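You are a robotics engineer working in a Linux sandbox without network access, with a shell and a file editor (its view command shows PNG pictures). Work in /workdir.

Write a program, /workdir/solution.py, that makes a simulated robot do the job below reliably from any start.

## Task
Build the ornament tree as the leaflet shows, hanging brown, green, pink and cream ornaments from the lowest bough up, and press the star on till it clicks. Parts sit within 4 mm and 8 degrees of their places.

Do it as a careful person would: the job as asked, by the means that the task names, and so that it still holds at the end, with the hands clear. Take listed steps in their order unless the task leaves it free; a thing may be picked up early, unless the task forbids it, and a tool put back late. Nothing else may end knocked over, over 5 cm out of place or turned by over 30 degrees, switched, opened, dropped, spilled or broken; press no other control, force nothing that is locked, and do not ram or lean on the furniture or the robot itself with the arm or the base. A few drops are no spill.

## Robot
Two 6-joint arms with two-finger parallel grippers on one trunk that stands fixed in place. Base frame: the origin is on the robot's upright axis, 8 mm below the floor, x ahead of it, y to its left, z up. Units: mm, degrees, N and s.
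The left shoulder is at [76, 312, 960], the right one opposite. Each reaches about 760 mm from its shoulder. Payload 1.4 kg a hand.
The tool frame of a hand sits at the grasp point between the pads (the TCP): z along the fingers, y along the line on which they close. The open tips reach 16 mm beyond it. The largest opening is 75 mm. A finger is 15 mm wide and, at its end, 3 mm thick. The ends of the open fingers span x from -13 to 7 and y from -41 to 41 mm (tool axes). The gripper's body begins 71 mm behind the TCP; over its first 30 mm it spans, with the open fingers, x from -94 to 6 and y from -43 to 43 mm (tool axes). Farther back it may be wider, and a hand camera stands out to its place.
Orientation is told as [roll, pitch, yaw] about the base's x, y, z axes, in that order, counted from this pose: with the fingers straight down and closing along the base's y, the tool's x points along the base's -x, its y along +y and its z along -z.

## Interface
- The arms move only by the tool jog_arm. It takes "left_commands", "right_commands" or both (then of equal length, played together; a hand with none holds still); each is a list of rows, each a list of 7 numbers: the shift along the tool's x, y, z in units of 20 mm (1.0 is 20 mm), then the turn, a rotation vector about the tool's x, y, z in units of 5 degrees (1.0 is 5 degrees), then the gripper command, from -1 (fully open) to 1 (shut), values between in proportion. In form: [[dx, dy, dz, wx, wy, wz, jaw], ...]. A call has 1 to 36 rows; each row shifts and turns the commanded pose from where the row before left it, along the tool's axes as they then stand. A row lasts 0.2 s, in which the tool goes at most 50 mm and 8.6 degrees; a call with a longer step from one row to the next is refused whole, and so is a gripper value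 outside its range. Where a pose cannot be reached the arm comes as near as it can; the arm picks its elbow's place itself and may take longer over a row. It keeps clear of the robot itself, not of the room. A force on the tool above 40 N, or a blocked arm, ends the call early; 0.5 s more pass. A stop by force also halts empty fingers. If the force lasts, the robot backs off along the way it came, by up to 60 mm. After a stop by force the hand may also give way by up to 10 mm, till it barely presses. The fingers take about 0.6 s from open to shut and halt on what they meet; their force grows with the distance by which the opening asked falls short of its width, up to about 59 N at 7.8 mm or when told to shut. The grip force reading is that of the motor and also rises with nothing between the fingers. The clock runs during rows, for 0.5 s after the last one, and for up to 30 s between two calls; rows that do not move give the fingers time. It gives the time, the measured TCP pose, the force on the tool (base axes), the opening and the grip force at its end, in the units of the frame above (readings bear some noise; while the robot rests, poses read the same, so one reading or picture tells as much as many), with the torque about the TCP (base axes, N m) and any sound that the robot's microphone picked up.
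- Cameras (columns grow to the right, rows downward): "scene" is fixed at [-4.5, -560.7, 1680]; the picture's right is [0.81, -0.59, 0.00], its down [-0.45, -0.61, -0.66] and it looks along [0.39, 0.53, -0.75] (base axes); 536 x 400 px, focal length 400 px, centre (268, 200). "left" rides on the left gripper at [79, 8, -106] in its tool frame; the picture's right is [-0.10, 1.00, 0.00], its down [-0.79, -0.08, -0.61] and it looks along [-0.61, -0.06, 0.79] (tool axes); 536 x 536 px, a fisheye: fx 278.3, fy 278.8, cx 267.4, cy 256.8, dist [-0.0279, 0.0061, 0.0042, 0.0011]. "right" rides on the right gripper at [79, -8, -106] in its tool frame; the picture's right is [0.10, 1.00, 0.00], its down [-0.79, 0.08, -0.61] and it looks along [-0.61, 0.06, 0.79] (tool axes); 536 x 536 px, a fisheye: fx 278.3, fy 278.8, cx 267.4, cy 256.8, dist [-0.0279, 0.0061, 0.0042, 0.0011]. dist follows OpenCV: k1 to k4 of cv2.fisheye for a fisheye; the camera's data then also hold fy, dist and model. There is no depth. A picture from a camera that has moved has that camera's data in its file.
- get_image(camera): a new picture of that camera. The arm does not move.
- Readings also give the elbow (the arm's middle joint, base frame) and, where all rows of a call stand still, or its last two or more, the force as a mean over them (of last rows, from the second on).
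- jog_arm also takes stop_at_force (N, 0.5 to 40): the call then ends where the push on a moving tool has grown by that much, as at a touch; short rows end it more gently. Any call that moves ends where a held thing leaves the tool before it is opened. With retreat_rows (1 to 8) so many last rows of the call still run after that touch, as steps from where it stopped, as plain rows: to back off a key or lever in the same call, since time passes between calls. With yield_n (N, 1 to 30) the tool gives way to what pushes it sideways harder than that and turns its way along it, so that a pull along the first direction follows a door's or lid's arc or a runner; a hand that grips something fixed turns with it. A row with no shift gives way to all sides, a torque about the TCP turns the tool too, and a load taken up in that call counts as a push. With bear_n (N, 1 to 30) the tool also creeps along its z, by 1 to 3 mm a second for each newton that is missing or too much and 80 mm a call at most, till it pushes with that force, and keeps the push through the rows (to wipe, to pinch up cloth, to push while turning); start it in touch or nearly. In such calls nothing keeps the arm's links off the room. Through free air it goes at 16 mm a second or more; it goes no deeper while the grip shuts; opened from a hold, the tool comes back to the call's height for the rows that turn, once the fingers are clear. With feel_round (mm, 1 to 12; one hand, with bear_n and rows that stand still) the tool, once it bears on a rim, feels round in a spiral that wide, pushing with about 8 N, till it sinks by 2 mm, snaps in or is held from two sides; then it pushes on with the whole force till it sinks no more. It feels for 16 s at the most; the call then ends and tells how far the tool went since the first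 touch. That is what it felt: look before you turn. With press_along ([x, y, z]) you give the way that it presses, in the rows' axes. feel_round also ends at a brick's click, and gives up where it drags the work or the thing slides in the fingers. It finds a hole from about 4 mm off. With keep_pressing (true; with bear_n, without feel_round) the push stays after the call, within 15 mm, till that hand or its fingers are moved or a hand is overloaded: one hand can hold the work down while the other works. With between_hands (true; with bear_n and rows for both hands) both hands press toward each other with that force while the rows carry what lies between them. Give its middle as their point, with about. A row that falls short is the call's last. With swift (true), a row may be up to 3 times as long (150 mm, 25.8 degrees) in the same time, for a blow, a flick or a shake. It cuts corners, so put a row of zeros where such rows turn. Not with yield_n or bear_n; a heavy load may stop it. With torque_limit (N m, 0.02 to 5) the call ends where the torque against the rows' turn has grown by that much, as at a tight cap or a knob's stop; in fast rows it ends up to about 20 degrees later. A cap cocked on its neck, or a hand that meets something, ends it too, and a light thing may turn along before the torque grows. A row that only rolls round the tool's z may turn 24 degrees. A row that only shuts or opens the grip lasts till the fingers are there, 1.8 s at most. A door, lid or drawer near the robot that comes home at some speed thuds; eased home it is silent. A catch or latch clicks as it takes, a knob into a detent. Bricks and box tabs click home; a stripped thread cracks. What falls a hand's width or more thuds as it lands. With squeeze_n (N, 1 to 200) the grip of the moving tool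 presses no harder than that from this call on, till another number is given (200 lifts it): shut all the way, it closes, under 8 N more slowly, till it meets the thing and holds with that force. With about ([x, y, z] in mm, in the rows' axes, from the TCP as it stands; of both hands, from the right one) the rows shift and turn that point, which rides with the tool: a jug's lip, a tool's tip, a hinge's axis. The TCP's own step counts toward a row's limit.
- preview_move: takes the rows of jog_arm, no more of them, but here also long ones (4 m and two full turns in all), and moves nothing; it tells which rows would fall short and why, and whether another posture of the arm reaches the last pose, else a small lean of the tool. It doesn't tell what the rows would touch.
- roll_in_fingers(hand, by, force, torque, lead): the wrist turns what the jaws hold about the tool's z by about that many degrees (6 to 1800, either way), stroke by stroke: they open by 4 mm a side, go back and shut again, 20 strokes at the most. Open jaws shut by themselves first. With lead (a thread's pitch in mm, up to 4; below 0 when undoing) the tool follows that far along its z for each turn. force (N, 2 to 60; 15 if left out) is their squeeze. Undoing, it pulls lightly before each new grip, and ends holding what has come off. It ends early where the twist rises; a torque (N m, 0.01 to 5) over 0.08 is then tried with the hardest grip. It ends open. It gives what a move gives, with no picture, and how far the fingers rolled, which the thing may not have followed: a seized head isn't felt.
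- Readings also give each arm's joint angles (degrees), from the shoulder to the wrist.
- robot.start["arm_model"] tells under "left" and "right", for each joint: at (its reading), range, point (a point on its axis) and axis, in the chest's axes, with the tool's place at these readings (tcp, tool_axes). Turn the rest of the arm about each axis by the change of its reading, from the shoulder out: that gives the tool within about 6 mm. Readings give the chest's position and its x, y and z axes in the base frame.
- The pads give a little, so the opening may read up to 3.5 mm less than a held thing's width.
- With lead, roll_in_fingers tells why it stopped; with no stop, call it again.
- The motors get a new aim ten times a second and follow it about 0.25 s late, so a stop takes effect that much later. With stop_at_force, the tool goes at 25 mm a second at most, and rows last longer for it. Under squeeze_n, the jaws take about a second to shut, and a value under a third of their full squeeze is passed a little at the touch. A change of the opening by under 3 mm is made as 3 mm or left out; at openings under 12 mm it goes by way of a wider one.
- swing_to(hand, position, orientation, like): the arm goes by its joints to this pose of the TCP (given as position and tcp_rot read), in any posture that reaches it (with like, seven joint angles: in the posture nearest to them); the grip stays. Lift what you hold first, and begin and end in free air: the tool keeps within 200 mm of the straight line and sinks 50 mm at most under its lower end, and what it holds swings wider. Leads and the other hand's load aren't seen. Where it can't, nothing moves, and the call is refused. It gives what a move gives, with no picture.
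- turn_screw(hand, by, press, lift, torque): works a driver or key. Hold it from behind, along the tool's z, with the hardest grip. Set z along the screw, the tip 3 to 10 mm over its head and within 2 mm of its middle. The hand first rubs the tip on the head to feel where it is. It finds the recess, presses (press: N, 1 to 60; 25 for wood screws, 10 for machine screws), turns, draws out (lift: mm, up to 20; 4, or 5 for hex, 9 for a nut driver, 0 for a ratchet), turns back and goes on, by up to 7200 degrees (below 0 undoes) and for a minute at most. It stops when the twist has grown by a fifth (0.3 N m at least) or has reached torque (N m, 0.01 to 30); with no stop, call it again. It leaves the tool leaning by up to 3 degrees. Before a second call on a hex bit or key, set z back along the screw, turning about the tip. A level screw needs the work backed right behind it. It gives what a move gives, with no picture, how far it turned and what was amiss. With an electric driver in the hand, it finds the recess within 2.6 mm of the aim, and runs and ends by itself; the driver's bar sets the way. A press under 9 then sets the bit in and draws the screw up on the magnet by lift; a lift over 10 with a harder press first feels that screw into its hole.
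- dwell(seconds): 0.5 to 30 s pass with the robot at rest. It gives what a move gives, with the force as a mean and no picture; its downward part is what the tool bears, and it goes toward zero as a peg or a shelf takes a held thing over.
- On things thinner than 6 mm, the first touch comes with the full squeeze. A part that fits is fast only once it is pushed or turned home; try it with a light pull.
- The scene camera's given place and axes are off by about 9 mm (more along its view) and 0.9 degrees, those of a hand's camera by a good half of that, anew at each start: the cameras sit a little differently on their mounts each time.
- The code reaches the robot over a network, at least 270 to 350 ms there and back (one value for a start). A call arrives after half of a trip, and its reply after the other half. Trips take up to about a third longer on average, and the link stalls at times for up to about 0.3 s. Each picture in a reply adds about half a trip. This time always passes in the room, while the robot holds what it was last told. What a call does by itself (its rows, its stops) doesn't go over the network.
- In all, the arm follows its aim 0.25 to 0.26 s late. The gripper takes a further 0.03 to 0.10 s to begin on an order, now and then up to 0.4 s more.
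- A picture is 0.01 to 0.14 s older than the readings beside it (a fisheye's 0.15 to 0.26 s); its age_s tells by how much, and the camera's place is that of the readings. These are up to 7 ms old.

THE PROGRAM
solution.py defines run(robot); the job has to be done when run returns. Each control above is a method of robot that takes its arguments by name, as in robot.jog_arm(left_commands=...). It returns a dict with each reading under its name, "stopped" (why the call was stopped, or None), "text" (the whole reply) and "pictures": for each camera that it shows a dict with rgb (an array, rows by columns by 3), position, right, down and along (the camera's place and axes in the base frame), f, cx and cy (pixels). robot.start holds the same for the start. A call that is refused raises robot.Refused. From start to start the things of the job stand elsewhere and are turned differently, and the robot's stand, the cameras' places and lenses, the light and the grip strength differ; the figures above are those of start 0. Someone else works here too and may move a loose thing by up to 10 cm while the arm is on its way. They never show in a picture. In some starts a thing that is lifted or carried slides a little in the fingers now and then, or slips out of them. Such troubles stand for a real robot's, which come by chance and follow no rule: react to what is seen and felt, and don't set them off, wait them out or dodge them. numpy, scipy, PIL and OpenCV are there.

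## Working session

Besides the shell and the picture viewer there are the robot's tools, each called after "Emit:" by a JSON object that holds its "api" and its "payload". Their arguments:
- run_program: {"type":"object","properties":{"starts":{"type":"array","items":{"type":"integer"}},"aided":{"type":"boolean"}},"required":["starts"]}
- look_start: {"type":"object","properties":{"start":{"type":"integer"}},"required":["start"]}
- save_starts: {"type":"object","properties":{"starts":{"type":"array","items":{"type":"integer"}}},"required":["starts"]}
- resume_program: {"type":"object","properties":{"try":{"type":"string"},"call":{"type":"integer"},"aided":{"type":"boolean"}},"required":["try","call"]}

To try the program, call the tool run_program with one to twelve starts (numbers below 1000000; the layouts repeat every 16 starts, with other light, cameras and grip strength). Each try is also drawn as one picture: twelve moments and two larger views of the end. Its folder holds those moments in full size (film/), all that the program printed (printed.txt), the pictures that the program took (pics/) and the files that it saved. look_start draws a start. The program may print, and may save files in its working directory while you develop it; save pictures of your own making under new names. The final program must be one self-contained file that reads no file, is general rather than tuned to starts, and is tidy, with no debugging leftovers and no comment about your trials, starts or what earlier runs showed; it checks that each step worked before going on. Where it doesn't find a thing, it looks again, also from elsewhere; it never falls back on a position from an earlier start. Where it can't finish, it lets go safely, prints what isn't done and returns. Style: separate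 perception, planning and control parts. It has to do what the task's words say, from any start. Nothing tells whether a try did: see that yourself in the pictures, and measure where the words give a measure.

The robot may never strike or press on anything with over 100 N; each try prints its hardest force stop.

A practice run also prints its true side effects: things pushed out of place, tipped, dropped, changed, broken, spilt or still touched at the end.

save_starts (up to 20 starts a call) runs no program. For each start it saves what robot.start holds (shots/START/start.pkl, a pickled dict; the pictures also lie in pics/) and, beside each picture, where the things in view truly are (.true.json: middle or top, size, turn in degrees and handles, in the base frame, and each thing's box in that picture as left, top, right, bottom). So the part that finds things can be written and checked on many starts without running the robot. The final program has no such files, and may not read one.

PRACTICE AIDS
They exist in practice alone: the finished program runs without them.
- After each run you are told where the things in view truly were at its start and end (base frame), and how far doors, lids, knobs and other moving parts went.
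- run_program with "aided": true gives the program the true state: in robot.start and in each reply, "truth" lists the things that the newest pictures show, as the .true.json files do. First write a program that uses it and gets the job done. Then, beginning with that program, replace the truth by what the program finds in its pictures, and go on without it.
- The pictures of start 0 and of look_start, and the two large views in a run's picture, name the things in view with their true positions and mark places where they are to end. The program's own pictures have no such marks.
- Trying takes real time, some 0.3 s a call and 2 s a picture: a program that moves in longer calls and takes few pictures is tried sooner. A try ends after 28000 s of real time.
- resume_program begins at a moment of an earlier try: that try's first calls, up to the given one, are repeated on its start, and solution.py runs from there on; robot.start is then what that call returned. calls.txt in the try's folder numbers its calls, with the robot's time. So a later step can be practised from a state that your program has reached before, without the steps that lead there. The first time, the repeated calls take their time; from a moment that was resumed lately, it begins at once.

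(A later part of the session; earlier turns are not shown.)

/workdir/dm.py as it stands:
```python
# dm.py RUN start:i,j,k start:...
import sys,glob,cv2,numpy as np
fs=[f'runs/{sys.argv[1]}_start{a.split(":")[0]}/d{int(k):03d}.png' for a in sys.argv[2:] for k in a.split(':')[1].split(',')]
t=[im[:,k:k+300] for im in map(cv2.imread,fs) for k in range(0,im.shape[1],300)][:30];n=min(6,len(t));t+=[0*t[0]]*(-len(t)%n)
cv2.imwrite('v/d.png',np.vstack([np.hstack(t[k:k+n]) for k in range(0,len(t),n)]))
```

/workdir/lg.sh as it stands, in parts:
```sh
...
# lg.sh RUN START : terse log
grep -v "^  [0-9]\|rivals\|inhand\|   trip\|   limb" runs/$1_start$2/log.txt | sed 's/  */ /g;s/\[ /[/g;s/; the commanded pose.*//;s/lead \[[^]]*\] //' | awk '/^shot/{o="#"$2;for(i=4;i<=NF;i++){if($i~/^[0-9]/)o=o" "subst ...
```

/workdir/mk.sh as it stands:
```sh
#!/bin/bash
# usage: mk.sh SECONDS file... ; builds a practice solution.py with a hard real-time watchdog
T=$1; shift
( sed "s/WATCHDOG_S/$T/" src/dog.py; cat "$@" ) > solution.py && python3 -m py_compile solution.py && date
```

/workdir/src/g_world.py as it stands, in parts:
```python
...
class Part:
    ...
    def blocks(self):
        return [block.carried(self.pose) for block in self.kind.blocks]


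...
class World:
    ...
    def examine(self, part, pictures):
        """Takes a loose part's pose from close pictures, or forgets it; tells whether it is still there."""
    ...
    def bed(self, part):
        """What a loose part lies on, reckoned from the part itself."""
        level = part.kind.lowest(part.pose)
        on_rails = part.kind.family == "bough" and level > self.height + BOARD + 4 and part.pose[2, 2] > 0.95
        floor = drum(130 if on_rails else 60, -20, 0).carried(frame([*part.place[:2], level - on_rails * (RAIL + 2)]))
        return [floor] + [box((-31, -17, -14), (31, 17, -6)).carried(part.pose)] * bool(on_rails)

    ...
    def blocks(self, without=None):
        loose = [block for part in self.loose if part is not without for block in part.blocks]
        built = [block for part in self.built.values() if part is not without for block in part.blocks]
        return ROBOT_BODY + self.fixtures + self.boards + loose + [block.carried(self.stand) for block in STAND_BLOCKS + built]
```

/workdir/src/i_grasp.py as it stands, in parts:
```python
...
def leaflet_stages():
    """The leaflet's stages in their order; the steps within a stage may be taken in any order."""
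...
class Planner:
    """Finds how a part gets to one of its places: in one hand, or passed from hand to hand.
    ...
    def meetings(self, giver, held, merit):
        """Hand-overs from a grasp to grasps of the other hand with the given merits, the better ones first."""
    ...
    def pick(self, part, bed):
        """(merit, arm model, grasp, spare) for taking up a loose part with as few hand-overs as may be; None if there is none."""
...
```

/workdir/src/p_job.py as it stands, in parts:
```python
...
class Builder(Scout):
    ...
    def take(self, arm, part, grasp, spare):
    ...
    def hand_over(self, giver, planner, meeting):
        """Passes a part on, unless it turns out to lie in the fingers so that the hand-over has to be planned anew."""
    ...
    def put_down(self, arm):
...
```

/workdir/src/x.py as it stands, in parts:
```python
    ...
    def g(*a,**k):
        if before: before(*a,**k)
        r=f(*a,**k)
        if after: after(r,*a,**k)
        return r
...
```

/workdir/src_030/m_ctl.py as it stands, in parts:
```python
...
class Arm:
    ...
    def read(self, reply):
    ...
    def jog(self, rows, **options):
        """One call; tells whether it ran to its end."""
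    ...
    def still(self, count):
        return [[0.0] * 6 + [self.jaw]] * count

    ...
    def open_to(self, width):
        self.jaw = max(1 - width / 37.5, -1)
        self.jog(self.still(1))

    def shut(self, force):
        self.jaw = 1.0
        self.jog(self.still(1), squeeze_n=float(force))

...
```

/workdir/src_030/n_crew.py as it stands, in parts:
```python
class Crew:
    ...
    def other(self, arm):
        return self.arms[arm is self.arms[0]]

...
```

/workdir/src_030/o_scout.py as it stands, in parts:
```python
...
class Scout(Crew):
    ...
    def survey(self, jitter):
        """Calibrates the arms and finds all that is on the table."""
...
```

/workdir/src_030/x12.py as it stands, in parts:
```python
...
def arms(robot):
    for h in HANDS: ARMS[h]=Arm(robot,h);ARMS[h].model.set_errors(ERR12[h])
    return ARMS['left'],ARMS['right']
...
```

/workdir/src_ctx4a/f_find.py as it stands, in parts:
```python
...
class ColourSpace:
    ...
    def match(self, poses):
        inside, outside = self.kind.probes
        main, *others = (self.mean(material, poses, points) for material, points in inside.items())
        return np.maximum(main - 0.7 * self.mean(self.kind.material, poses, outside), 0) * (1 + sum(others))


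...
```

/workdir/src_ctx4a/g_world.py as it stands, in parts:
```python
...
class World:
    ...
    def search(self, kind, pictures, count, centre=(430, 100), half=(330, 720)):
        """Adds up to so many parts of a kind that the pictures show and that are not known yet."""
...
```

```bash
cd /workdir && sed -n '728,750p;780,784p;855,925p' runs/032_start70/log.txt | sed -E 's/lead \[[^]]*\]//' | tr -s ' ' | cut -c1-170
```

```text
 trip 3 0 top 1133.0 
 1492 l n32 [ 215.7 436.9 1103.9] F [ 1. -0. 1.] w 35.9 
 1498 r n23 [496.5 5.7 874.8] F [-2. -3. 0.] w 23.1 
 1503 r n16 [522. 15.4 876.5] F [-2. -2. -0.] w 23.1 
shot 78 examine 0.63 pink0.67 wood0.75 wire0.52
 rivals [0.64 0.63 0.49 0.53 0.64 0.64 0.46 0.64] [-0.7 1.4 5.2 0.2 -1.1 5.2]
PICK 1 -1.2 0 11.0 [44.] [2. 1. 1.] [ 0.62 -0.79 0.01] [-0.67 -0.53 -0.52]
 1509 l n1 [ 215.5 436.9 1103. ] F [ 0. -1. -1.] w 54.8 
 1514 r n20 [ 222.2 -436.6 1099.6] F [ 1. -1. 0.] w 23.1 
 trip 4 0 top 1103.0 
 1522 l n31 [520.3 -33. 835.5] F [ 3. -2. -3.] w 54.8 
shot 79 take 0.67 pink0.49 wood0.66 wire0.86
 rivals [0.67] [-0.3 1.6 0.1 -0.3 -0.3 4.2]
 1524 l n4 [521.1 -28.3 814.5] F [ 0. -1. 2.] w 54.8 
 1527 l n9 [520. -30. 789.3] F [-1. 1. 2.] w 54.8 
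 1529 l n1 {'squeeze_n': 4.0} [520.5 -30.9 789.4] F [-1. 0. 2.] w 40.5 
 1531 l n7 [520.5 -32.2 830.8] F [ 0. 0. -2.] w 40.4 
ROUTE left 0.0
 trip 4 1 top 949.0 load
!!1537 l n35 [396.1 311.9 924.5] F [ 1. -0. -0.] w 20.8 heard: thud stopped in row 20 (left hand): the held thing left the tool; the commanded pose is now the measured on
Trying again: the pink drop slipped out of the left hand.
 1538 l n1 [396.4 312.2 924.6] F [ 1. -0. 1.] w 31.8 
===== pink drop 1538.5 303 02:16:49
 trip 3 0 top 914.0 
 1671 l n16 [386.3 313. 875.5] F [2. 0. 0.] w 74.7 
shot 80 examine 0.83 pink0.82 wood0.63 wire0.89
 rivals [0.79 0.79 0.55 0.55 0.79 0.79 0.54 0.55] [1.1 0.6 0.6 0.7 1. 1. ]
Trying again: found no way to take the pink drop from where it lay.
SHOVE -inf [ 73.4 -97.01 0. ]
SHOVE -inf [-95.45 -16.03 0. ]
Trying again: found no way to take the pink drop from where it lay.
===== pink drop 1805.4 370 02:22:28
 trip 3 0 top 881.0 
 1815 l n13 [432.1 335.6 878. ] F [-0. 0. 2.] w 55.0 
 trip 3 0 top 878.0 
 1819 l n10 [355.2 320.4 832.9] F [-2. 0. -1.] w 55.0 
shot 89 examine 0.83 pink0.79 wood0.68 wire0.90
 rivals [0.8 0.8 0.65 0.64 0.8 0.8 0.66 0.64] [-0.1 0.9 0.5 0.7 -1.2 -0.1]
PICK 1 -16.7 0 11.0 [44.] [5. 3. 1.] [ 0.5 -0.86 -0.05] [-0.85 -0.48 -0.21]
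 1825 l n1 [355.1 320.4 833. ] F [-1. 1. 0.] w 55.0 
 trip 3 0 top 839.0 
 1830 l n16 [409.8 301. 816.9] F [-0. -0. 1.] w 55.0 
shot 90 take 0.75 pink0.66 wood0.76 wire0.81
 rivals [0.75] [-0.6 -0.1 -1.6 0.2 0.3 1.3]
 1832 l n4 [410.7 295.1 794.6] F [-0. 1. 2.] w 55.0 
 1835 l n9 [411.4 288.4 770.9] F [-3. 1. 4.] w 54.9 
 1837 l n1 {'squeeze_n': 4.0} [412.6 288.8 771.2] F [ 0. 1. -0.] w 41.1 
 1839 l n7 [411.9 299.8 814. ] F [ 1. -1. -1.] w 41.1 
PASS -10.4 [44.] [-1. 0. -4.] [-0.73 -0.68 0.07] [ 0.14 -0.05 0.99]
 trip 3 0 top 962.0 load
 1850 l n36 [374.2 83.6 948.5] F [-0. -0. 1.] w 41.1 
 1852 l n3 [372.5 61.9 950.9] F [-2. 2. -1.] w 41.1 
 1854 r n1 [ 224.5 -431.9 1097.8] F [1. 1. 1.] w 58.8 
 1859 r n22 [ 462.1 55.6 1011. ] F [-4. -2. -0.] w 58.8 
 rivals [0.81 0.81 0.81 0.48 0.43] [-0. -0. -0.4 -3.6 -3.6 -0.1]
 rivals [0.8 0.81 0.5 0.81] [-0.1 0.1 -0. -0.1 -0.1 0.1]
shot 91 hand_over 0.82 pink0.80 wood0.73 wire0.85 | 0.57 grey0.59
 inhand [-0.9 0.1 1.3 4.5 1.1 1.7] discord [-1.9 -0.1 0.1]
 trip 3 0 top 1011.0 
 1868 r n25 [353.7 14.3 953.4] F [0. 1. 2.] w 58.8 
shot 92 hand_over 0.81 pink0.78 wood0.64 wire0.87 | 0.73 grey0.74
 inhand [-0.2 0. 0.3 -1.9 -0.6 -0.2] discord [ 0.3 -2.6 0.3]
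 1871 r n7 [372.1 58.3 947.5] F [-2. -2. 1.] w 58.8 
 1872 r n1 [372.6 58.5 943.2] F [-1. -2. 2.] w 58.8 
 1873 r n1 [373.7 58.4 943.9] F [-0. -1. -1.] w 58.8 
 1876 r n1 {'squeeze_n': 4.0} [374. 58.3 944.4] F [ 1. -1. 2.] w 40.8 
 1877 l n1 [372.9 61.7 951.4] F [-1. 2. -1.] w 55.2 
 1881 l n14 [ 365.2 116.7 1038.9] F [ 0. 0. -1.] w 55.2 
PASS -7.7 [44.] [-1. -0. 3.] [-0.46 0.89 0. ] [ 0.18 0.1 -0.98]
 1885 l n13 [ 216.6 434.8 1104.7] F [-0. -1. -0.] w 55.2 
 1890 r n21 [ 448.2 60.8 1117.7] F [-2. -1. 0.] w 40.5 
 1892 l n1 [ 216.3 435.5 1105.3] F [ 0. 1. -0.] w 58.2 
 1896 l n15 [ 421.3 94.1 1207.9] F [ 0. -2. 2.] w 58.2 
 rivals [0.8 0.8 0.44 0.8 0.47] [ 0.3 -0.5 -0.2 0.7 1. 0.5]
 rivals [0.8 0.8 0.45 0.49] [ 0.2 0. -0.1 -0. 0.1 0. ]
shot 93 hand_over 0.83 pink0.77 wood0.68 wire0.89 | 0.80 grey0.81
 inhand [-0.1 -0.1 -0. -0.5 -0.6 0.2] discord [ 6. 0. -1.7]
 trip 5 0 top 1208.0 
 1907 l n36 [ 629.2 173.8 1043.9] F [4. 0. 1.] w 58.2 
 1911 l n14 [ 422.2 108.5 1119.4] F [-4. 1. -1.] w 58.2 
shot 94 hand_over 0.81 pink0.69 wood0.75 wire0.91 | 0.23 grey0.24
 inhand [ 0.1 -0.2 -0.4 -0.2 0.2 -0.4] discord [-1. -4.4 1.9]
 1914 l n6 [ 441.8 71.7 1118. ] F [ 2. -1. 1.] w 58.2 
 1917 l n1 {'squeeze_n': 4.0} [ 442.3 71.7 1118. ] F [ 0. -0. 1.] w 39.3 
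!!1919 r n1 [ 447.9 61. 1116.4] F [-0. -0. -2.] w 55.0 heard: crack
 1923 r n14 [ 456.3 -42. 1106.6] F [-3. 1. 0.] w 55.0 
ROUTE left 0.0
 1930 r n29 [ 225.3 -434.5 1099.1] F [1. 0. 1.] w 55.0 
 1935 l n19 [518.1 118.3 907. ] F [-8. 3. 0.] w 37.8 
 1941 r n24 [448.6 62.5 983.3] F [-0. 1. 1.] w 55.0 
 rivals [0.74 0.45 0.33 0.74 0.42] [ 1.1 -1.6 -4.4 0.7 0.5 -6.2]
 rivals [0.74 0.75 0.72 0.75] [-0.2 -0.2 0. -0. -0. -0.1]
shot 95 aim_at 0.77 pink0.81 wood0.63 wire0.76 | 0.82 wood0.78 walnut0.88 fir0.74 wire0.91 | 0.75 fir0.66 wire0.91 | 0.69 grey0.71
 inhand [-0.5 -0.3 4.4 1.4 0.8 6.2] discord [-2.5 -0.9 3. ]
 limb 0.83 [ 0.2 0.1 -0.2 -0. -0. -0. ]
 limb 0.83 [ 0.7 -0.3 0.1 -1.8 -0.4 0.8]
HOVER [-3.5 3.6 6.1 0.1 -1.1 6.8]
 1947 l n2 [514.2 121.3 911.7] F [ 3. -1. 1.] w 37.8 
shot 96 aim_at 0.78 pink0.83 wood0.65 wire0.77 | 0.82 wood0.80 walnut0.90 fir0.72 wire0.93 | 0.76 fir0.73 wire0.80 | 0.69 grey0.70
```

```bash
cd /workdir; python3 dm.py 032 70:92,93,94,95; grep -l "crack" runs/*/log.txt; grep -h "heard" runs/0[23]*/log.txt | sed -E 's/.*heard: *([a-z ,]*).*/\1/' | cut -c1-12 | sort | uniq -c
```

```text
runs/032_start70/log.txt
      1 crack
     31 snap
      2 thud stopped
```

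View /workdir/v/d.png

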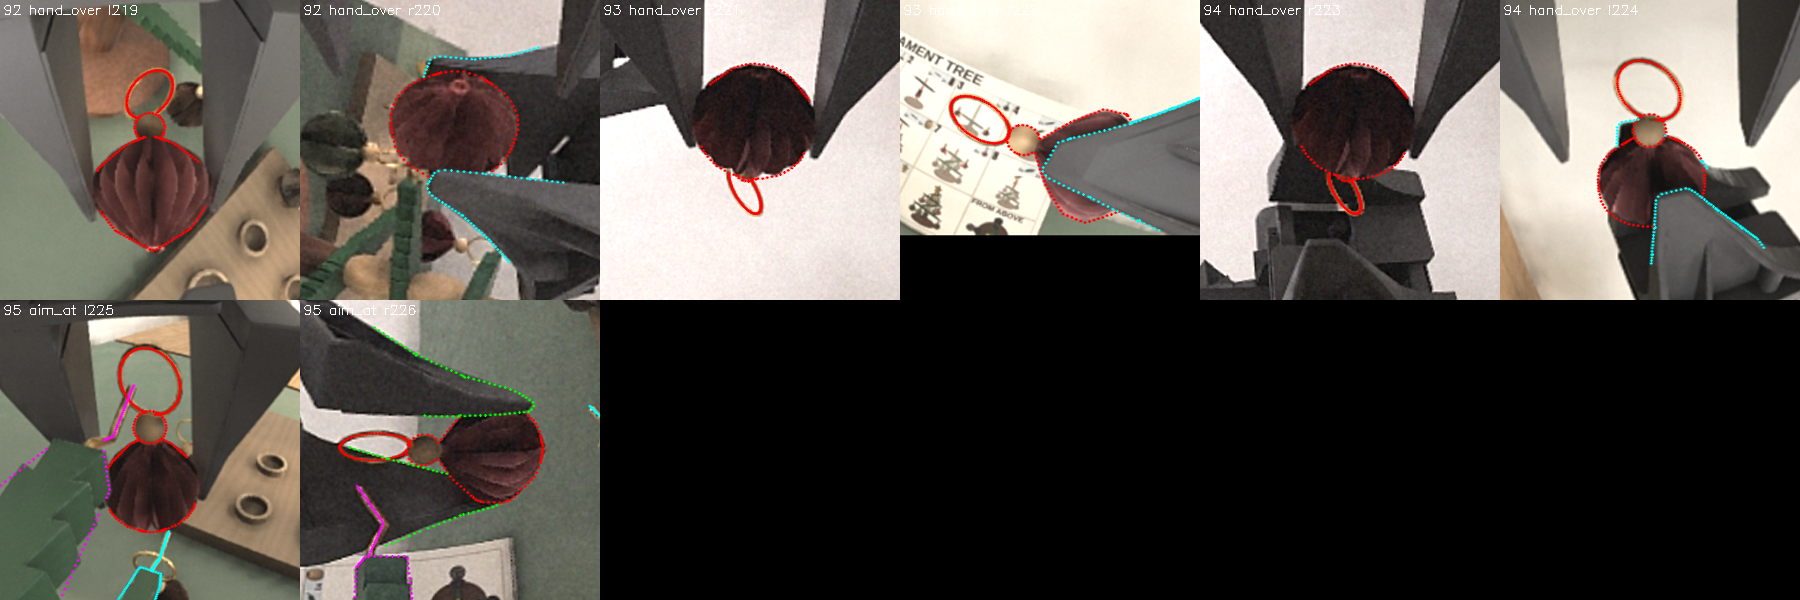

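```bash
cd /workdir && cat > src/y6.py <<'EOF'
def _run(robot):
    B=Builder(robot);B.survey(0);W=B.world;S=leaflet_stages();rng=np.random.default_rng(int(W.stand[0,3]*100))
    def rep(tag,arm):
        r=arm.reply;c='crack' in r['text']
        print('EXP',tag,'w',r['left_grip_width'],r['right_grip_width'],'g',r['left_grasp_force'],r['right_grasp_force'],'F',np.round(r['left_force']),np.round(r['right_force']),'CRACK'*c);return c
    lg=B.let_go;gr=B.grip;m0=rng.integers(5)
    for i in range(8):
        try:
            st=S[2+3*(3-i%4)];mode=(i+m0)%5;part=min((p for p in W.loose if p.kind is st[0].kind),key=lambda p:p.refusals)
            if not B.examine(part): continue
            pl=Planner([a.model for a in B.arms],{s:W.stand for s in st},W.blocks(part),W.table,B.random)
            _,model,grasp,spare=pl.pick(part,W.bed(part));arm=B.arms[model.side<0];B.take(arm,part,grasp,spare);print('EXP ====',part.kind.name,mode);rep('held',arm)
            if mode==0:
                for f in [*range(5,21),23,26,30,35,40,50]:
                    arm.shut(f);c=rep(f'one {f}',arm);arm.jog(arm.still(4))
                    if c or 'crack' in arm.reply['text'] and rep('later',arm): break
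            else:
                def let_go(g):
                    t=B.other(g);rep('both',t);t.jog(t.still(5));rep('wait',t)
                    if mode==1:
                        for f in range(5,21):
                            t.shut(f);c=rep(f'taker {f}',t);g.shut(f)
                            if rep(f'giver {f}',g) or c: break
                    if mode==2:
                        for k in range(8):
                            t.jog([[0,0.1,0,0,0,0,1.]])
                            if rep(f'side {2*k+2}',t): break
                    if mode==3:
                        for k in range(8):
                            t.jog([[0,0,0.1,0,0,0,1.]])
                            if rep(f'ahead {2*k+2}',t): break
                    g.load=None;g.open_to(55);rep('opened',g);lg(g)
                def grip(t,k,g):
                    if mode==4: d=rng.uniform(4,8);t.jog([[0,d/20,0,0,0,0,t.jaw]]);print('EXP offset',d)
                    gr(t,k,g)
                B.let_go=let_go;B.grip=grip
                pl=Planner([a.model for a in B.arms],{s:W.stand for s in st},W.blocks(),W.table,B.random)
                m=next(pl.meetings(arm.model,arm.hold,pl.grasps.carrying+B.random.random(len(pl.grasps.tool))));B.hand_over(arm,pl,m)
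            B.let_go=lg;B.grip=gr;B.put_down(B.holder);W.loose[-1].refusals=9
        except (Setback,TypeError,StopIteration,ValueError,AttributeError) as e:
            print('EXP setback',repr(e));B.let_go=lg;B.grip=gr
            for a in B.arms: a.load=None;a.open_to(75)
EOF
./mk.sh 3000 src/[a-z]_*.py src/x.py src/y6.py
```

```text
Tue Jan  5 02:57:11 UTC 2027
```

Emit:
{"api": "run_program", "payload": {"starts": [70,1,9], "aided": true}}

```text
start 70: the program ran to its end; ended at 1030 s after 449 calls; force stops 0; side effects: fir paper20 broken; fir paper30 broken; picture: runs/033_start70/film.png
truly, at the start (base frame, mm): ornament tree stand middle [476.0, 217.0, 878.0], turned 113.0 degrees; turned trunk middle [481.0, -160.0, 800.0], turned -92.0 degrees; longest fir bough middle [549.0, 489.0, 782.0], turned -93.0 degrees; little brown paper ball middle [401.0, 63.0, 767.0], turned 19.0 degrees; little brown paper ball middle [406.0, -217.0, 805.0], turned -36.0 degrees; trunk bead middle [487.0, -212.0, 785.0], turned -77.0 degrees; long fir bough middle [486.0, 493.0, 782.0], turned -93.0 degrees; little green paper ball middle [447.0, -41.0, 805.0], turned -77.0 degrees; little green paper ball middle [630.0, -298.0, 767.0], turned -140.0 degrees; trunk bead middle [551.0, -198.0, 785.0], turned -77.0 degrees; short fir bough middle [423.0, 496.0, 782.0], turned -93.0 degrees; little pink paper drop middle [519.0, -25.0, 806.0], turned -77.0 degrees; little pink paper drop middle [537.0, -103.0, 806.0], turned -77.0 degrees; trunk bead middle [614.0, -183.0, 785.0], turned -77.0 degrees; shortest fir bough middle [363.0, 555.0, 782.0], turned -93.0 degrees; little cream paper drop middle [591.0, -9.0, 806.0], turned -77.0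 degrees
truly, at the end (base frame, mm): ornament tree stand middle [476.0, 217.0, 878.0], turned 113.0 degrees; turned trunk middle [481.0, -160.0, 800.0], turned -92.0 degrees; longest fir bough middle [549.0, 489.0, 782.0], turned -93.0 degrees; little brown paper ball middle [367.0, 114.0, 787.0], turned 93.0 degrees; little brown paper ball middle [392.0, -337.0, 767.0], turned 29.0 degrees; trunk bead middle [487.0, -212.0, 785.0], turned -77.0 degrees; long fir bough middle [486.0, 493.0, 782.0], turned -93.0 degrees; little green paper ball middle [519.0, 94.0, 767.0], turned -7.0 degrees; trunk bead middle [548.0, -192.0, 785.0], turned -93.0 degrees; short fir bough middle [423.0, 496.0, 782.0], turned -93.0 degrees; little pink paper drop middle [498.0, 118.0, 763.0], turned -38.0 degrees; little pink paper drop middle [527.0, 714.0, 765.0], turned 56.0 degrees; trunk bead middle [614.0, -183.0, 785.0], turned -77.0 degrees; shortest fir bough middle [363.0, 555.0, 782.0], turned -93.0 degrees; little cream paper drop middle [664.0, -268.0, 763.0], turned 122.0 degrees; gold star middle [305.0, 537.0, 770.0], turned -110.0 degrees

start 1: the program ran to its end; ended at 944 s after 436 calls; force stops 0; side effects: fir paper21 broken; picture: runs/033_start1/film.png
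truly, at the start (base frame, mm): ornament tree stand middle [566.0, -35.0, 860.0], turned 162.0 degrees; turned trunk middle [492.0, -494.0, 748.0], turned 160.0 degrees; longest fir bough middle [657.0, 286.0, 764.0], turned -106.0 degrees; little brown paper ball middle [389.0, -462.0, 749.0], turned 173.0 degrees; little brown paper ball middle [370.0, -263.0, 788.0], turned 91.0 degrees; trunk bead middle [394.0, -341.0, 767.0], turned -108.0 degrees; long fir bough middle [597.0, 304.0, 764.0], turned -106.0 degrees; little green paper ball middle [447.0, -174.0, 788.0], turned -108.0 degrees; little green paper ball middle [319.0, -438.0, 749.0], turned 17.0 degrees; trunk bead middle [456.0, -361.0, 767.0], turned -108.0 degrees; short fir bough middle [537.0, 322.0, 764.0], turned -106.0 degrees; little pink paper drop middle [517.0, -197.0, 788.0], turned -108.0 degrees; little pink paper drop middle [492.0, -273.0, 788.0], turned -108.0 degrees; trunk bead middle [517.0, -381.0, 767.0], turned -108.0 degrees; shortest fir bough middle [491.0, 392.0, 764.0], turned -106.0 degrees; little cream paper drop middle [587.0, -220.0, 788.0], turned -108.0 degrees
truly, at the end (base frame, mm): ornament tree stand middle [566.0, -35.0, 860.0], turned 162.0 degrees; turned trunk middle [492.0, -494.0, 748.0], turned 160.0 degrees; longest fir bough middle [657.0, 286.0, 764.0], turned -106.0 degrees; little brown paper ball middle [569.0, -108.0, 762.0], turned -70.0 degrees; trunk bead middle [394.0, -341.0, 767.0], turned -108.0 degrees; long fir bough middle [597.0, 304.0, 764.0], turned -106.0 degrees; little green paper ball middle [363.0, -534.0, 749.0], turned -169.0 degrees; little green paper ball middle [549.0, 102.0, 749.0], turned -21.0 degrees; trunk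 bead middle [455.0, -361.0, 767.0], turned -108.0 degrees; short fir bough middle [537.0, 322.0, 764.0], turned -106.0 degrees; little pink paper drop middle [659.0, 486.0, 747.0], turned 29.0 degrees; little pink paper drop middle [447.0, 27.0, 762.0], turned -54.0 degrees; trunk bead middle [517.0, -381.0, 767.0], turned -108.0 degrees; shortest fir bough middle [491.0, 392.0, 764.0], turned -106.0 degrees; little cream paper drop middle [397.0, -9.0, 748.0], turned -6.0 degrees; little cream paper drop middle [446.0, -97.0, 763.0], turned 135.0 degrees

start 9: the program ran to its end; ended at 979 s after 428 calls; force stops 0; side effects: fir paper21 broken; picture: runs/033_start9/film.png
truly, at the start (base frame, mm): ornament tree stand middle [449.0, 33.0, 874.0], turned 133.0 degrees; turned trunk middle [266.0, -350.0, 796.0], turned -62.0 degrees; longest fir bough middle [571.0, 321.0, 778.0], turned -99.0 degrees; little brown paper ball middle [306.0, -171.0, 801.0], turned -125.0 degrees; little brown paper ball middle [273.0, -249.0, 802.0], turned 93.0 degrees; trunk bead middle [348.0, -387.0, 781.0], turned -92.0 degrees; long fir bough middle [509.0, 331.0, 778.0], turned -99.0 degrees; little green paper ball middle [423.0, -100.0, 763.0], turned -150.0 degrees; little green paper ball middle [349.0, -292.0, 801.0], turned -92.0 degrees; trunk bead middle [413.0, -390.0, 781.0], turned -92.0 degrees; short fir bough middle [446.0, 341.0, 778.0], turned -99.0 degrees; little pink paper drop middle [426.0, -215.0, 802.0], turned -92.0 degrees; little pink paper drop middle [423.0, -295.0, 802.0], turned -92.0 degrees; trunk bead middle [477.0, -392.0, 781.0], turned -92.0 degrees; shortest fir bough middle [393.0, 406.0, 778.0], turned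 -99.0 degrees; little cream paper drop middle [500.0, -218.0, 802.0], turned -92.0 degrees
truly, at the end (base frame, mm): ornament tree stand middle [449.0, 33.0, 874.0], turned 133.0 degrees; turned trunk middle [266.0, -350.0, 796.0], turned -62.0 degrees; longest fir bough middle [571.0, 321.0, 778.0], turned -99.0 degrees; little brown paper ball middle [521.0, 510.0, 763.0], turned -10.0 degrees; little brown paper ball middle [316.0, 76.0, 763.0], turned 29.0 degrees; trunk bead middle [348.0, -387.0, 781.0], turned -92.0 degrees; long fir bough middle [509.0, 331.0, 778.0], turned -99.0 degrees; little green paper ball middle [431.0, -104.0, 763.0], turned 94.0 degrees; little green paper ball middle [422.0, 193.0, 763.0], turned -78.0 degrees; trunk bead middle [413.0, -390.0, 781.0], turned -92.0 degrees; short fir bough middle [448.0, 340.0, 778.0], turned -95.0 degrees; little pink paper drop middle [572.0, -83.0, 763.0], turned -77.0 degrees; little pink paper drop middle [405.0, -482.0, 783.0], turned -144.0 degrees; trunk bead middle [478.0, -392.0, 781.0], turned -92.0 degrees; shortest fir bough middle [393.0, 406.0, 778.0], turned -99.0 degrees; little cream paper drop middle [350.0, -71.0, 759.0], turned -118.0 degrees
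```

```bash
cd /workdir && grep -h "^EXP" runs/033_start70/log.txt | tr -s ' ' | sed 's/^EXP //; s/\. / /g; s/\.\]/]/g' | awk '/^(one|taker|giver)/{sub(/ F .*\]/,"")} {printf "%s; ", $0} /====/{print ""}' | cut -c1-1500; echo; for s in 1 9; do grep -h -E "^EXP.*(====|CRACK|setback)" -B1 runs/033_start$s/log.txt | grep ^EXP | tr -s ' '| cut -c1-110; done
```

```text
==== cream drop 0; 
held w 40.0 75.0 g 6.1 0.1 F [ 0 0 -1] [ 1 0 -0] ; one 5 w 40.0 75.0 g 5.9 0.0 ; one 6 w 40.0 75.0 g 5.3 0.0 ; one 7 w 40.0 75.0 g 5.8 0.0 ; one 8 w 40.0 75.0 g 5.2 0.0 ; one 9 w 40.0 75.0 g 5.3 0.1 ; one 10 w 39.6 75.0 g 7.9 0.0 ; one 11 w 39.6 75.0 g 8.2 0.0 ; one 12 w 39.6 75.0 g 7.8 0.1 ; one 13 w 39.3 75.0 g 9.0 0.0 ; one 14 w 38.5 75.0 g 12.0 0.1 ; one 15 w 38.5 75.0 g 12.2 0.1 ; one 16 w 38.5 75.0 g 12.3 0.0 ; one 17 w 38.2 75.0 g 14.0 0.0 ; one 18 w 38.2 75.0 g 13.7 0.0 ; one 19 w 37.6 75.0 g 18.0 0.1 ; one 20 w 37.5 75.0 g 17.1 0.2 ; one 23 w 37.0 75.0 g 19.4 0.0 ; one 26 w 35.4 75.0 g 22.8 0.0 ; one 30 w 33.4 75.0 g 27.8 0.1 CRACK; ==== pink drop 1; 
held w 55.0 41.1 g 0.1 4.3 F [-0 -2 -1] [ 1 0 -3] ; both w 42.8 41.1 g 3.9 4.5 F [-0 1 -0] [-4 1 -0] ; wait w 42.8 41.1 g 3.7 4.3 F [-1 0 1] [-3 1 0] ; taker 5 w 42.8 41.1 g 4.6 4.3 ; giver 5 w 42.8 41.1 g 4.2 4.1 ; taker 6 w 42.8 41.1 g 3.6 4.3 ; giver 6 w 42.8 41.1 g 3.8 3.8 ; taker 7 w 39.6 42.0 g 9.5 9.1 ; giver 7 w 39.6 42.1 g 10.3 9.5 ; taker 8 w 39.6 42.1 g 9.8 9.2 ; giver 8 w 39.6 42.1 g 9.7 9.2 ; taker 9 w 39.6 42.1 g 10.0 9.6 ; giver 9 w 39.6 42.1 g 9.7 9.2 ; taker 10 w 39.6 42.1 g 9.9 10.0 ; giver 10 w 39.6 42.1 g 9.9 9.3 ; taker 11 w 39.6 42.1 g 9.5 9.6 ; giver 11 w 39.6 42.1 g 9.8 9.3 ; taker 12 w 39.6 42.1 g 10.0 9.0 ; giver 12 w 39.6 42.1 g 9.8 9.2 ; taker 13 w 39.6 42.1 g 9.7 9.9 ; giver 13 w 39.6 42.1 g 10.2 9.3 ; taker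 14 w 39.6 42.1 g 9.2 9.4 ; giver 14 w 39.6 42.1 g 9.7 9.3 ; taker 15 w 39.6 42.1 g 9.9 9.5 ; giver 15 w 39.6 42.1 g 10.2 9.8 ; taker 16 w 38.2 42.4 g 12.6 11.4 ; giver 16 w 37.6 40.6 g 13.3 12.7 ; taker 17 w 37.2 40.0 g 13.3 13.7 ; giver 17 w 36.8 39.6 g 13.9 13.9 ; taker 18 w 36.6 39.1 g 14.6 13.7 ; giver 18 w 36.6 38.9 g 14.3 14.7 ; taker 19 w 36.1 38.9 g 15.6 14.7 ; giver 19 w 36.1 38.4 g 15.1 15.9 ; taker 20 w 35.9 38.2 g 15.9 16.1 ; giver 20 w 35.9 38.2 g 15.8 15.6 ; opened w 35.4 55.4 g 16.1 0.1 F [ 0 -1 1] [ 2 -1 0] ; ==== green ball 2; 
held w 55.4 37.9 g 0.0 6.5 F [1 0 1] [ 4 0 -1] ; both w 41.2 38.2 g 4.0 5.6 F [ 1 -0 0] [1 1 0] ; wait w 41.2 38.2 g 4.1 5.3 F [-0 0 1] [ 2 1 -0] ; side 2 w 41.2 38.2 g 4.2 5.7 F [ 2 -1 1] [ 1 1 -2] ; side 4 w 41.2 38.2 g 4.0 5.7 F [ 4 -1 1] [ 1 1 -1] ; side 6 w 41.2 38.2 g 3.9 5.8 F [ 4 -2 1] [1 0 0] ; side 8 w 41.2 38.2 g 3.6 5.6 F [ 3 -1 0] [1 0 1] ; side 10 w 41.2 38.2 g 4.1 6.2 F [ 4 -3 1] [ 1 1 -1] ; side 12 w 41.2 38.2 g 4.2 5.9 F [ 3 -2 2] [ 0 0 -0] ; side 14 w 41.2 38.2 g 3.4 5.7 F [ 2 -2 0] [ 0 2 -1] ; side 16 w 41.2 38.2 g 4.0 5.6 F [ 2 -1 2] [ 0 2 -1] ; opened w 40.9 55.4 g 2.8 0.8 F [ 3 -0 1] [ 3 1 -1] ; ==== brown ball 3; 
held w 55.0 40.2 g 0.1 2.1 F [ 0 -0 -1] [ 1 2 -1] ; both w 40.2 40.5 g 4.1 4.4 F [0 1 1] [-1 -0 -1] ; wait w 40.2 40.5 g 4.1 3.9 F [-1 0 1] [-0 -1 -2] ; ahead 2 w 40.2 40.5 g 4.6 3.7 F [-1 1 2] [ 3 1 -0] ; ahead 4 w 40.2 40.5 g 4.3 4.0 F [-1 -0 1] [5 1 1] ; ahead 6 w 40.2 40.5 g 4.1 4.1 F [-1 1 2] [4 0 0] ; ahead 8 w 40.2 40.5 g 4.7 3.5 F [-3 3 -1] [ 4 0 -1] ; ahead 10 w 40.2 40.5 g 4.5 3.9 F [-3 2 0] [ 3 1 -0] ; ahead 12 w 40.0 40.4 g 3.3 3.5 F [-3 1 0] [3 0 1] ; ahead 14 w 40.2 36.9 g 7.1 8.0 F [-1 -1 1] [ 2 1 -1] ; ahead 16 w 40.0 37.4 g 6.5 7.8 F [-3 2 2] [ 1 -1 -2] ; opened w 39.4 55.4 g 2.7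 0.0 F [-1 0 0] [-1 -1 -2] ; ==== cream drop 4; 
held w 40.4 55.4 g 3.9 0.1 F [ 4 -3 -1] [ 1 -1 2] ; offset 5.353986861309626; both w 40.5 41.5 g 4.9 4.5 F [ 0 -1 -2] [-2 -1 1] ; wait w 40.5 41.5 g 4.8 4.3 F [-0 -1 -2] [-0 -0 -0] ; opened w 54.4 41.4 g 0.0 4.3 F [ 1 -1 -0] [ 0 -1 2] ; ==== pink drop 0; 
held w 40.0 55.4 g 5.2 0.0 F [-1 0 -2] [0 1 1] ; one 5 w 40.0 55.4 g 5.5 0.0 ; one 6 w 40.0 55.4 g 5.4 0.0 ; one 7 w 40.0 55.4 g 4.9 0.2 ; one 8 w 40.0 55.4 g 5.6 0.1 ; one 9 w 38.5 55.4 g 11.0 0.0 ; one 10 w 38.5 55.4 g 10.3 0.1 ; one 11 w 38.5 55.4 g 11.1 0.0 ; one 12 w 38.5 55.4 g 10.9 0.0 ; one 13 w 38.5 55.4 g 10.8 0.0 ; one 14 w 38.5 55.4 g 10.7 0.1 ; one 15 w 38.1 55.4 g 13.5 0.1 ; one 16 w 38.1 55.4 g 13.5 0.0 ; one 17 w 38.1 55.4 g 13.1 0.1 ; one 18 w 37.6 55.4 g 13.3 0.0 ; one 19 w 36.1 55.4 g 16.1 0.0 ; one 20 w 35.2 55.4 g 16.5 0.0 ; one 23 w 33.8 55.4 g 18.3 0.0 CRACK; ==== green ball 1; 
held w 37.6 55.4 g 7.8 0.1 F [-1 -1 -1] [-0 1 1] ; both w 38.4 40.9 g 6.2 5.8 F [-0 0 -0] [ 3 -0 1] ; wait w 38.4 40.9 g 6.8 6.0 F [ 0 -0 0] [ 4 -0 0] ; taker 5 w 38.4 40.9 g 6.8 5.6 ; giver 5 w 38.4 40.9 g 6.9 6.1 ; taker 6 w 38.4 40.9 g 6.7 6.0 ; giver 6 w 38.4 40.9 g 7.5 5.5 ; taker 7 w 38.4 40.9 g 6.8 6.4 ; giver 7 w 38.4 40.9 g 6.7 5.8 ; taker 8 w 38.4 40.9 g 7.1 5.7 ; giver 8 w 38.4 40.9 g 7.1 6.1 ; taker 9 w 38.4 40.9 g 6.8 6.0 ; giver 9 w 38.4 40.9 g 7.2 5.6 ; taker 10 w 39.0 39.0 g 10.2 10.3 ; giver 10 w 39.0 39.0 g 10.4 9.7 ; taker 11 w 39.0 39.0 g 10.1 9.9 ; giver 11 w 39.0 39.0 g 10.2 10.3 ; taker 12 w 39.0 39.0 g 10.2 10.0 ; giver 12 w 39.0 39.0 g 9.8 10.0 ; taker 13 w 39.0 39.0 g 10.4 9.9 ; giver 13 w 39.0 39.0 g 10.0 9.9 ; taker 14 w 39.1 39.0 g 10.0 10.2 ; giver 14 w 39.0 39.0 g 10.1 9.7 ; taker 15 w 39.4 38.2 g 12.1 12.6 ; giver 15 w 39.4 38.2 g 11.5 12.1 ;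 taker 16 w 39.4 38.2 g 11.8 12.3 ; giver 16 w 39.4 38.2 g 12.3 11.6 ; taker 17 w 39.6 37.8 g 12.9 13.9 ; giver 17 w 39.6 37.9 g 13.6 13.5 ; taker 18 w 39.8 37.6 g 13.8 14.2 ; giver 18 w 39.8 37.6 g 14.3 14.5 ; taker 19 w 40.2 36.9 g 16.0 17.1 ; giver 19 w 40.2 36.9 g 16.2 17.6 ; taker 20 w 40.2 36.9 g 16.2 17.4 ; giver 20 w 40.2 36.9 g 16.3 17.4 ; opened w 55.2 35.5 g 0.1 17.9 F [ 1 -0 1] [1 1 0] ; ==== brown ball 2; 
held w 37.9 54.6 g 6.8 0.1 F [-1 0 -2] [1 0 1] ; both w 37.9 42.4 g 6.9 4.3 F [ 3 -2 0] [-0 -0 0] ; wait w 37.9 42.4 g 6.3 3.9 F [ 3 -1 -0] [1 0 0] ; side 2 w 37.9 42.4 g 7.2 4.1 F [ 3 -0 -1] [ 2 -1 -0] ; side 4 w 37.9 42.4 g 7.1 3.9 F [ 1 -1 -0] [ 4 2 -1] ; side 6 w 37.9 42.4 g 6.6 3.7 F [1 1 1] [ 3 -1 -1] ; side 8 w 37.9 42.4 g 6.2 3.7 F [1 0 0] [ 5 -1 -1] ; side 10 w 37.9 42.4 g 6.5 3.9 F [ 4 -0 -0] [ 4 -1 -0] ; side 12 w 37.9 42.4 g 6.9 3.9 F [1 0 1] [ 4 -0 -2] ; side 14 w 37.9 42.3 g 7.0 3.7 F [1 1 1] [ 5 -1 -2] ; side 16 w 37.9 42.4 g 7.1 4.1 F [1 1 0] [ 4 -3 -2] ; opened w 54.9 36.3 g 0.1 16.0 F [ 0 0 -1] [ 2 -0 0] ; 

EXP ==== cream drop 4
EXP ==== pink drop 0
EXP one 23 w 54.5 35.0 g 0.0 18.9 F [1. 1. 1.] [ 0. -0. -1.] CRACK
EXP ==== green ball 1
EXP ==== brown ball 2
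EXP ==== cream drop 3
EXP setback Setback('found no place to put the cream drop down')
EXP ==== pink drop 4
EXP ==== green ball 0
EXP ==== brown ball 1
EXP setback Setback('found no place to put the brown ball down')
EXP ==== cream drop 4
EXP ==== pink drop 0
EXP one 18 w 58.0 35.9 g 0.1 13.9 F [ 0. -1. -1.] [ 1. 0. -1.] CRACK
EXP ==== green ball 1
EXP ==== brown ball 2
EXP ==== cream drop 3
EXP ==== pink drop 4
EXP ==== green ball 0
EXP ==== brown ball 1
```

```bash
cd /workdir && for s in 1 9; do grep -h -E "^EXP (====|held|both|opened|offset)" runs/033_start$s/log.txt | sed 's/^EXP //; s/ F .*\]//' | awk '{printf "%s%s; ", (/====/?"\n":""), $0}'; done; echo;  grep -h "^EXP one" runs/033_start9/log.txt | sed 's/^EXP one //; s/ F .*\]//' | tr '\n' ';'; cat > t65.py <<'EOF'
import glob,re,sys,numpy as np
R=[]
for f in sorted(glob.glob('runs/028_*/log.txt')+glob.glob('runs/03[02]_*/log.txt')):
    L=open(f).read().splitlines();kind=''
    for i,l in enumerate(L):
        if l.startswith('====='): kind=l
        if l.startswith('PASS') and ('drop' in kind or 'ball' in kind):
            for j in range(i+1,min(i+30,len(L))):
                if L[j].startswith(('PASS','ROUTE','Try')): break
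                if 'squeeze_n' in L[j] and 'squeeze_n' not in L[j+1]:
                    h=L[j].lstrip('! ').split()[1];w=lambda s:float(re.search(r' w ([\d.]+)',s)[1])
                    nx=[x for x in L[j+1:j+30] if re.match(r'[ !]*\d+ '+h+' ',x)]
                    if nx: R.append(('drop' in kind,w(L[j]),w(nx[0]),"6.0}" in L[j],f[5:-8]));break
for d in (True,False):
    r=sorted((x for x in R if x[0]==d),key=lambda x:x[2]);print(d,len(r));print(' '.join(f'{x[1]}{"*"*x[3]}>{x[2]}' for x in r))
EOF
python3 t65.py
```

```text
==== cream drop 4; held w 75.0 41.0 g 0.1 3.4 ; offset 5.186740401904677; both w 39.8 41.8 g 7.6 7.4 ; opened w 39.5 54.8 g 6.9 0.0 ; 
==== pink drop 0; held w 54.5 39.5 g 0.1 7.6 ; 
==== green ball 1; held w 54.5 37.0 g 0.1 7.2 ; both w 40.2 38.2 g 6.9 7.8 ; opened w 36.0 54.5 g 15.8 0.0 ; 
==== brown ball 2; held w 55.0 39.5 g 0.1 2.9 ; both w 40.2 39.8 g 5.4 5.8 ; opened w 36.2 54.8 g 6.0 0.1 ; 
==== cream drop 3; held w 54.5 40.0 g 0.0 4.8 ; both w 41.8 40.0 g 4.0 4.6 ; opened w 41.5 55.0 g 2.8 0.0 ; 
==== pink drop 4; held w 74.5 38.8 g 0.0 8.2 ; offset 4.187523568363604; both w 41.0 39.0 g 6.9 7.4 ; opened w 40.2 55.0 g 3.9 0.0 ; 
==== green ball 0; held w 55.2 37.0 g 0.0 7.4 ; 
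==== brown ball 1; held w 55.2 37.0 g 0.0 7.2 ; both w 40.8 37.5 g 5.2 7.0 ; opened w 35.8 55.5 g 19.2 0.1 ; 
==== cream drop 4; held w 75.0 38.4 g 0.1 4.0 ; 
==== pink drop 0; held w 58.0 40.7 g 0.1 4.3 ; 
==== green ball 1; held w 58.0 39.7 g 0.0 2.5 ; both w 40.1 39.9 g 3.3 4.1 ; opened w 35.7 54.6 g 16.8 0.1 ; 
==== brown ball 2; held w 54.8 38.9 g 0.1 4.7 ; both w 42.6 38.9 g 3.9 4.4 ; opened w 38.4 55.2 g 5.2 0.3 ; 
==== cream drop 3; held w 55.2 40.3 g 0.0 4.6 ; both w 41.4 40.3 g 4.2 3.8 ; opened w 39.1 54.6 g 6.2 0.0 ; 
==== pink drop 4; held w 54.8 39.9 g 0.1 5.3 ; offset 7.813169441149261; both w 41.4 39.9 g 4.0 4.6 ; opened w 41.2 54.8 g 2.7 0.1 ; 
==== green ball 0; held w 55.0 39.1 g 0.0 3.3 ; 
==== brown ball 1; held w 55.0 39.1 g 0.0 4.6 ; both w 39.3 39.9 g 7.8 7.4 ; opened w 35.9 55.2 g 17.6 0.1 ; 
5 w 58.0 40.7 g 0.0 4.2 ;6 w 58.0 40.7 g 0.1 3.8 ;7 w 58.0 40.7 g 0.0 5.2 ;8 w 58.0 39.7 g 0.0 8.4 ;9 w 58.0 39.7 g 0.1 8.5 ;10 w 58.0 39.7 g 0.1 8.7 ;11 w 58.0 39.7 g 0.0 8.4 ;12 w 58.0 39.7 g 0.0 8.6 ;13 w 58.0 38.9 g 0.0 11.6 ;14 w 58.0 38.9 g 0.1 11.7 ;15 w 58.0 38.9 g 0.0 11.9 ;16 w 58.0 37.8 g 0.0 12.8 ;17 w 58.0 37.0 g 0.1 13.1 ;18 w 58.0 35.9 g 0.1 13.9 CRACK;5 w 55.0 39.1 g 0.0 4.2 ;6 w 55.0 39.1 g 0.0 3.7 ;7 w 55.0 36.8 g 0.1 7.9 ;8 w 55.0 36.8 g 0.0 9.3 ;9 w 55.0 36.8 g 0.2 8.9 ;10 w 55.0 36.8 g 0.0 8.8 ;11 w 55.0 36.8 g 0.1 9.2 ;12 w 55.0 36.8 g 0.0 9.2 ;13 w 55.0 36.1 g 0.1 11.7 ;14 w 55.0 36.1 g 0.2 11.5 ;15 w 55.0 36.1 g 0.0 11.8 ;16 w 55.0 35.9 g 0.2 13.9 ;17 w 55.0 35.9 g 0.0 13.4 ;18 w 55.0 35.5 g 0.0 17.8 ;19 w 55.0 35.5 g 0.1 17.5 ;20 w 55.0 35.5 g 0.0 17.6 ;23 w 55.0 35.1 g 0.0 22.7 ;26 w 55.0 35.1 g 0.1 22.7 ;30 w 55.0 34.6 g 0.0 28.6 ;35 w 55.0 34.6 g 0.1 28.2 ;40 w 55.0 34.2 g 0.0 37.9 ;50 w 55.0 34.0 g 0.0 48.7 ;True 57
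42.8*>0.0 41.9*>36.4 39.3>37.8 38.4*>38.0 42.2*>39.1 39.2*>39.2 39.3*>39.3 40.5>39.4 39.2*>39.4 39.4*>39.4 39.5>39.5 39.6*>39.6 40.0*>39.6 39.7*>39.7 39.9*>39.7 42.6*>39.8 40.3>39.9 39.9>39.9 42.9*>39.9 40.2>40.0 40.1>40.0 40.1>40.0 40.3>40.0 40.5>40.0 40.5>40.1 40.1>40.1 40.3>40.1 40.5>40.2 40.0>40.2 40.2*>40.2 40.6>40.2 40.2*>40.2 40.3>40.3 40.7>40.3 40.3>40.3 40.3>40.3 40.7>40.3 40.7>40.3 40.4>40.4 40.8*>40.5 40.8>40.5 40.5>40.5 41.2>40.6 41.0>40.7 41.2*>40.7 41.0>40.7 40.8>40.8 40.8>40.8 41.1>40.8 41.2>40.8 41.0>41.0 41.0*>41.0 41.3>41.1 41.1>41.1 41.1>41.1 41.5>41.2 42.2*>41.2
False 51
41.6*>36.1 37.8>36.8 40.6>37.0 41.1>37.1 40.7>37.2 40.5>37.4 40.9>37.6 42.2*>37.7 42.5*>37.7 40.5>37.7 42.0*>37.8 42.6*>38.0 38.4*>38.0 37.6*>38.0 37.6>38.2 38.3*>38.3 38.9*>38.4 38.4*>38.4 39.0*>38.6 38.9*>38.6 39.1*>38.8 39.1*>38.8 38.8*>38.8 42.6*>38.9 39.3*>38.9 39.4>39.1 39.3*>39.1 43.0*>39.4 41.4*>39.5 39.9>39.6 40.3>39.6 40.5>39.8 40.3>39.8 40.3>39.8 40.0>39.8 40.2>39.9 40.5>39.9 40.3>39.9 40.3>39.9 40.4>39.9 40.2>40.0 40.5>40.1 40.1>40.1 41.0>40.3 40.6>40.3 40.5>40.5 40.9>40.5 41.4>40.7 41.0>40.7 41.0>40.7 40.9>40.9
```

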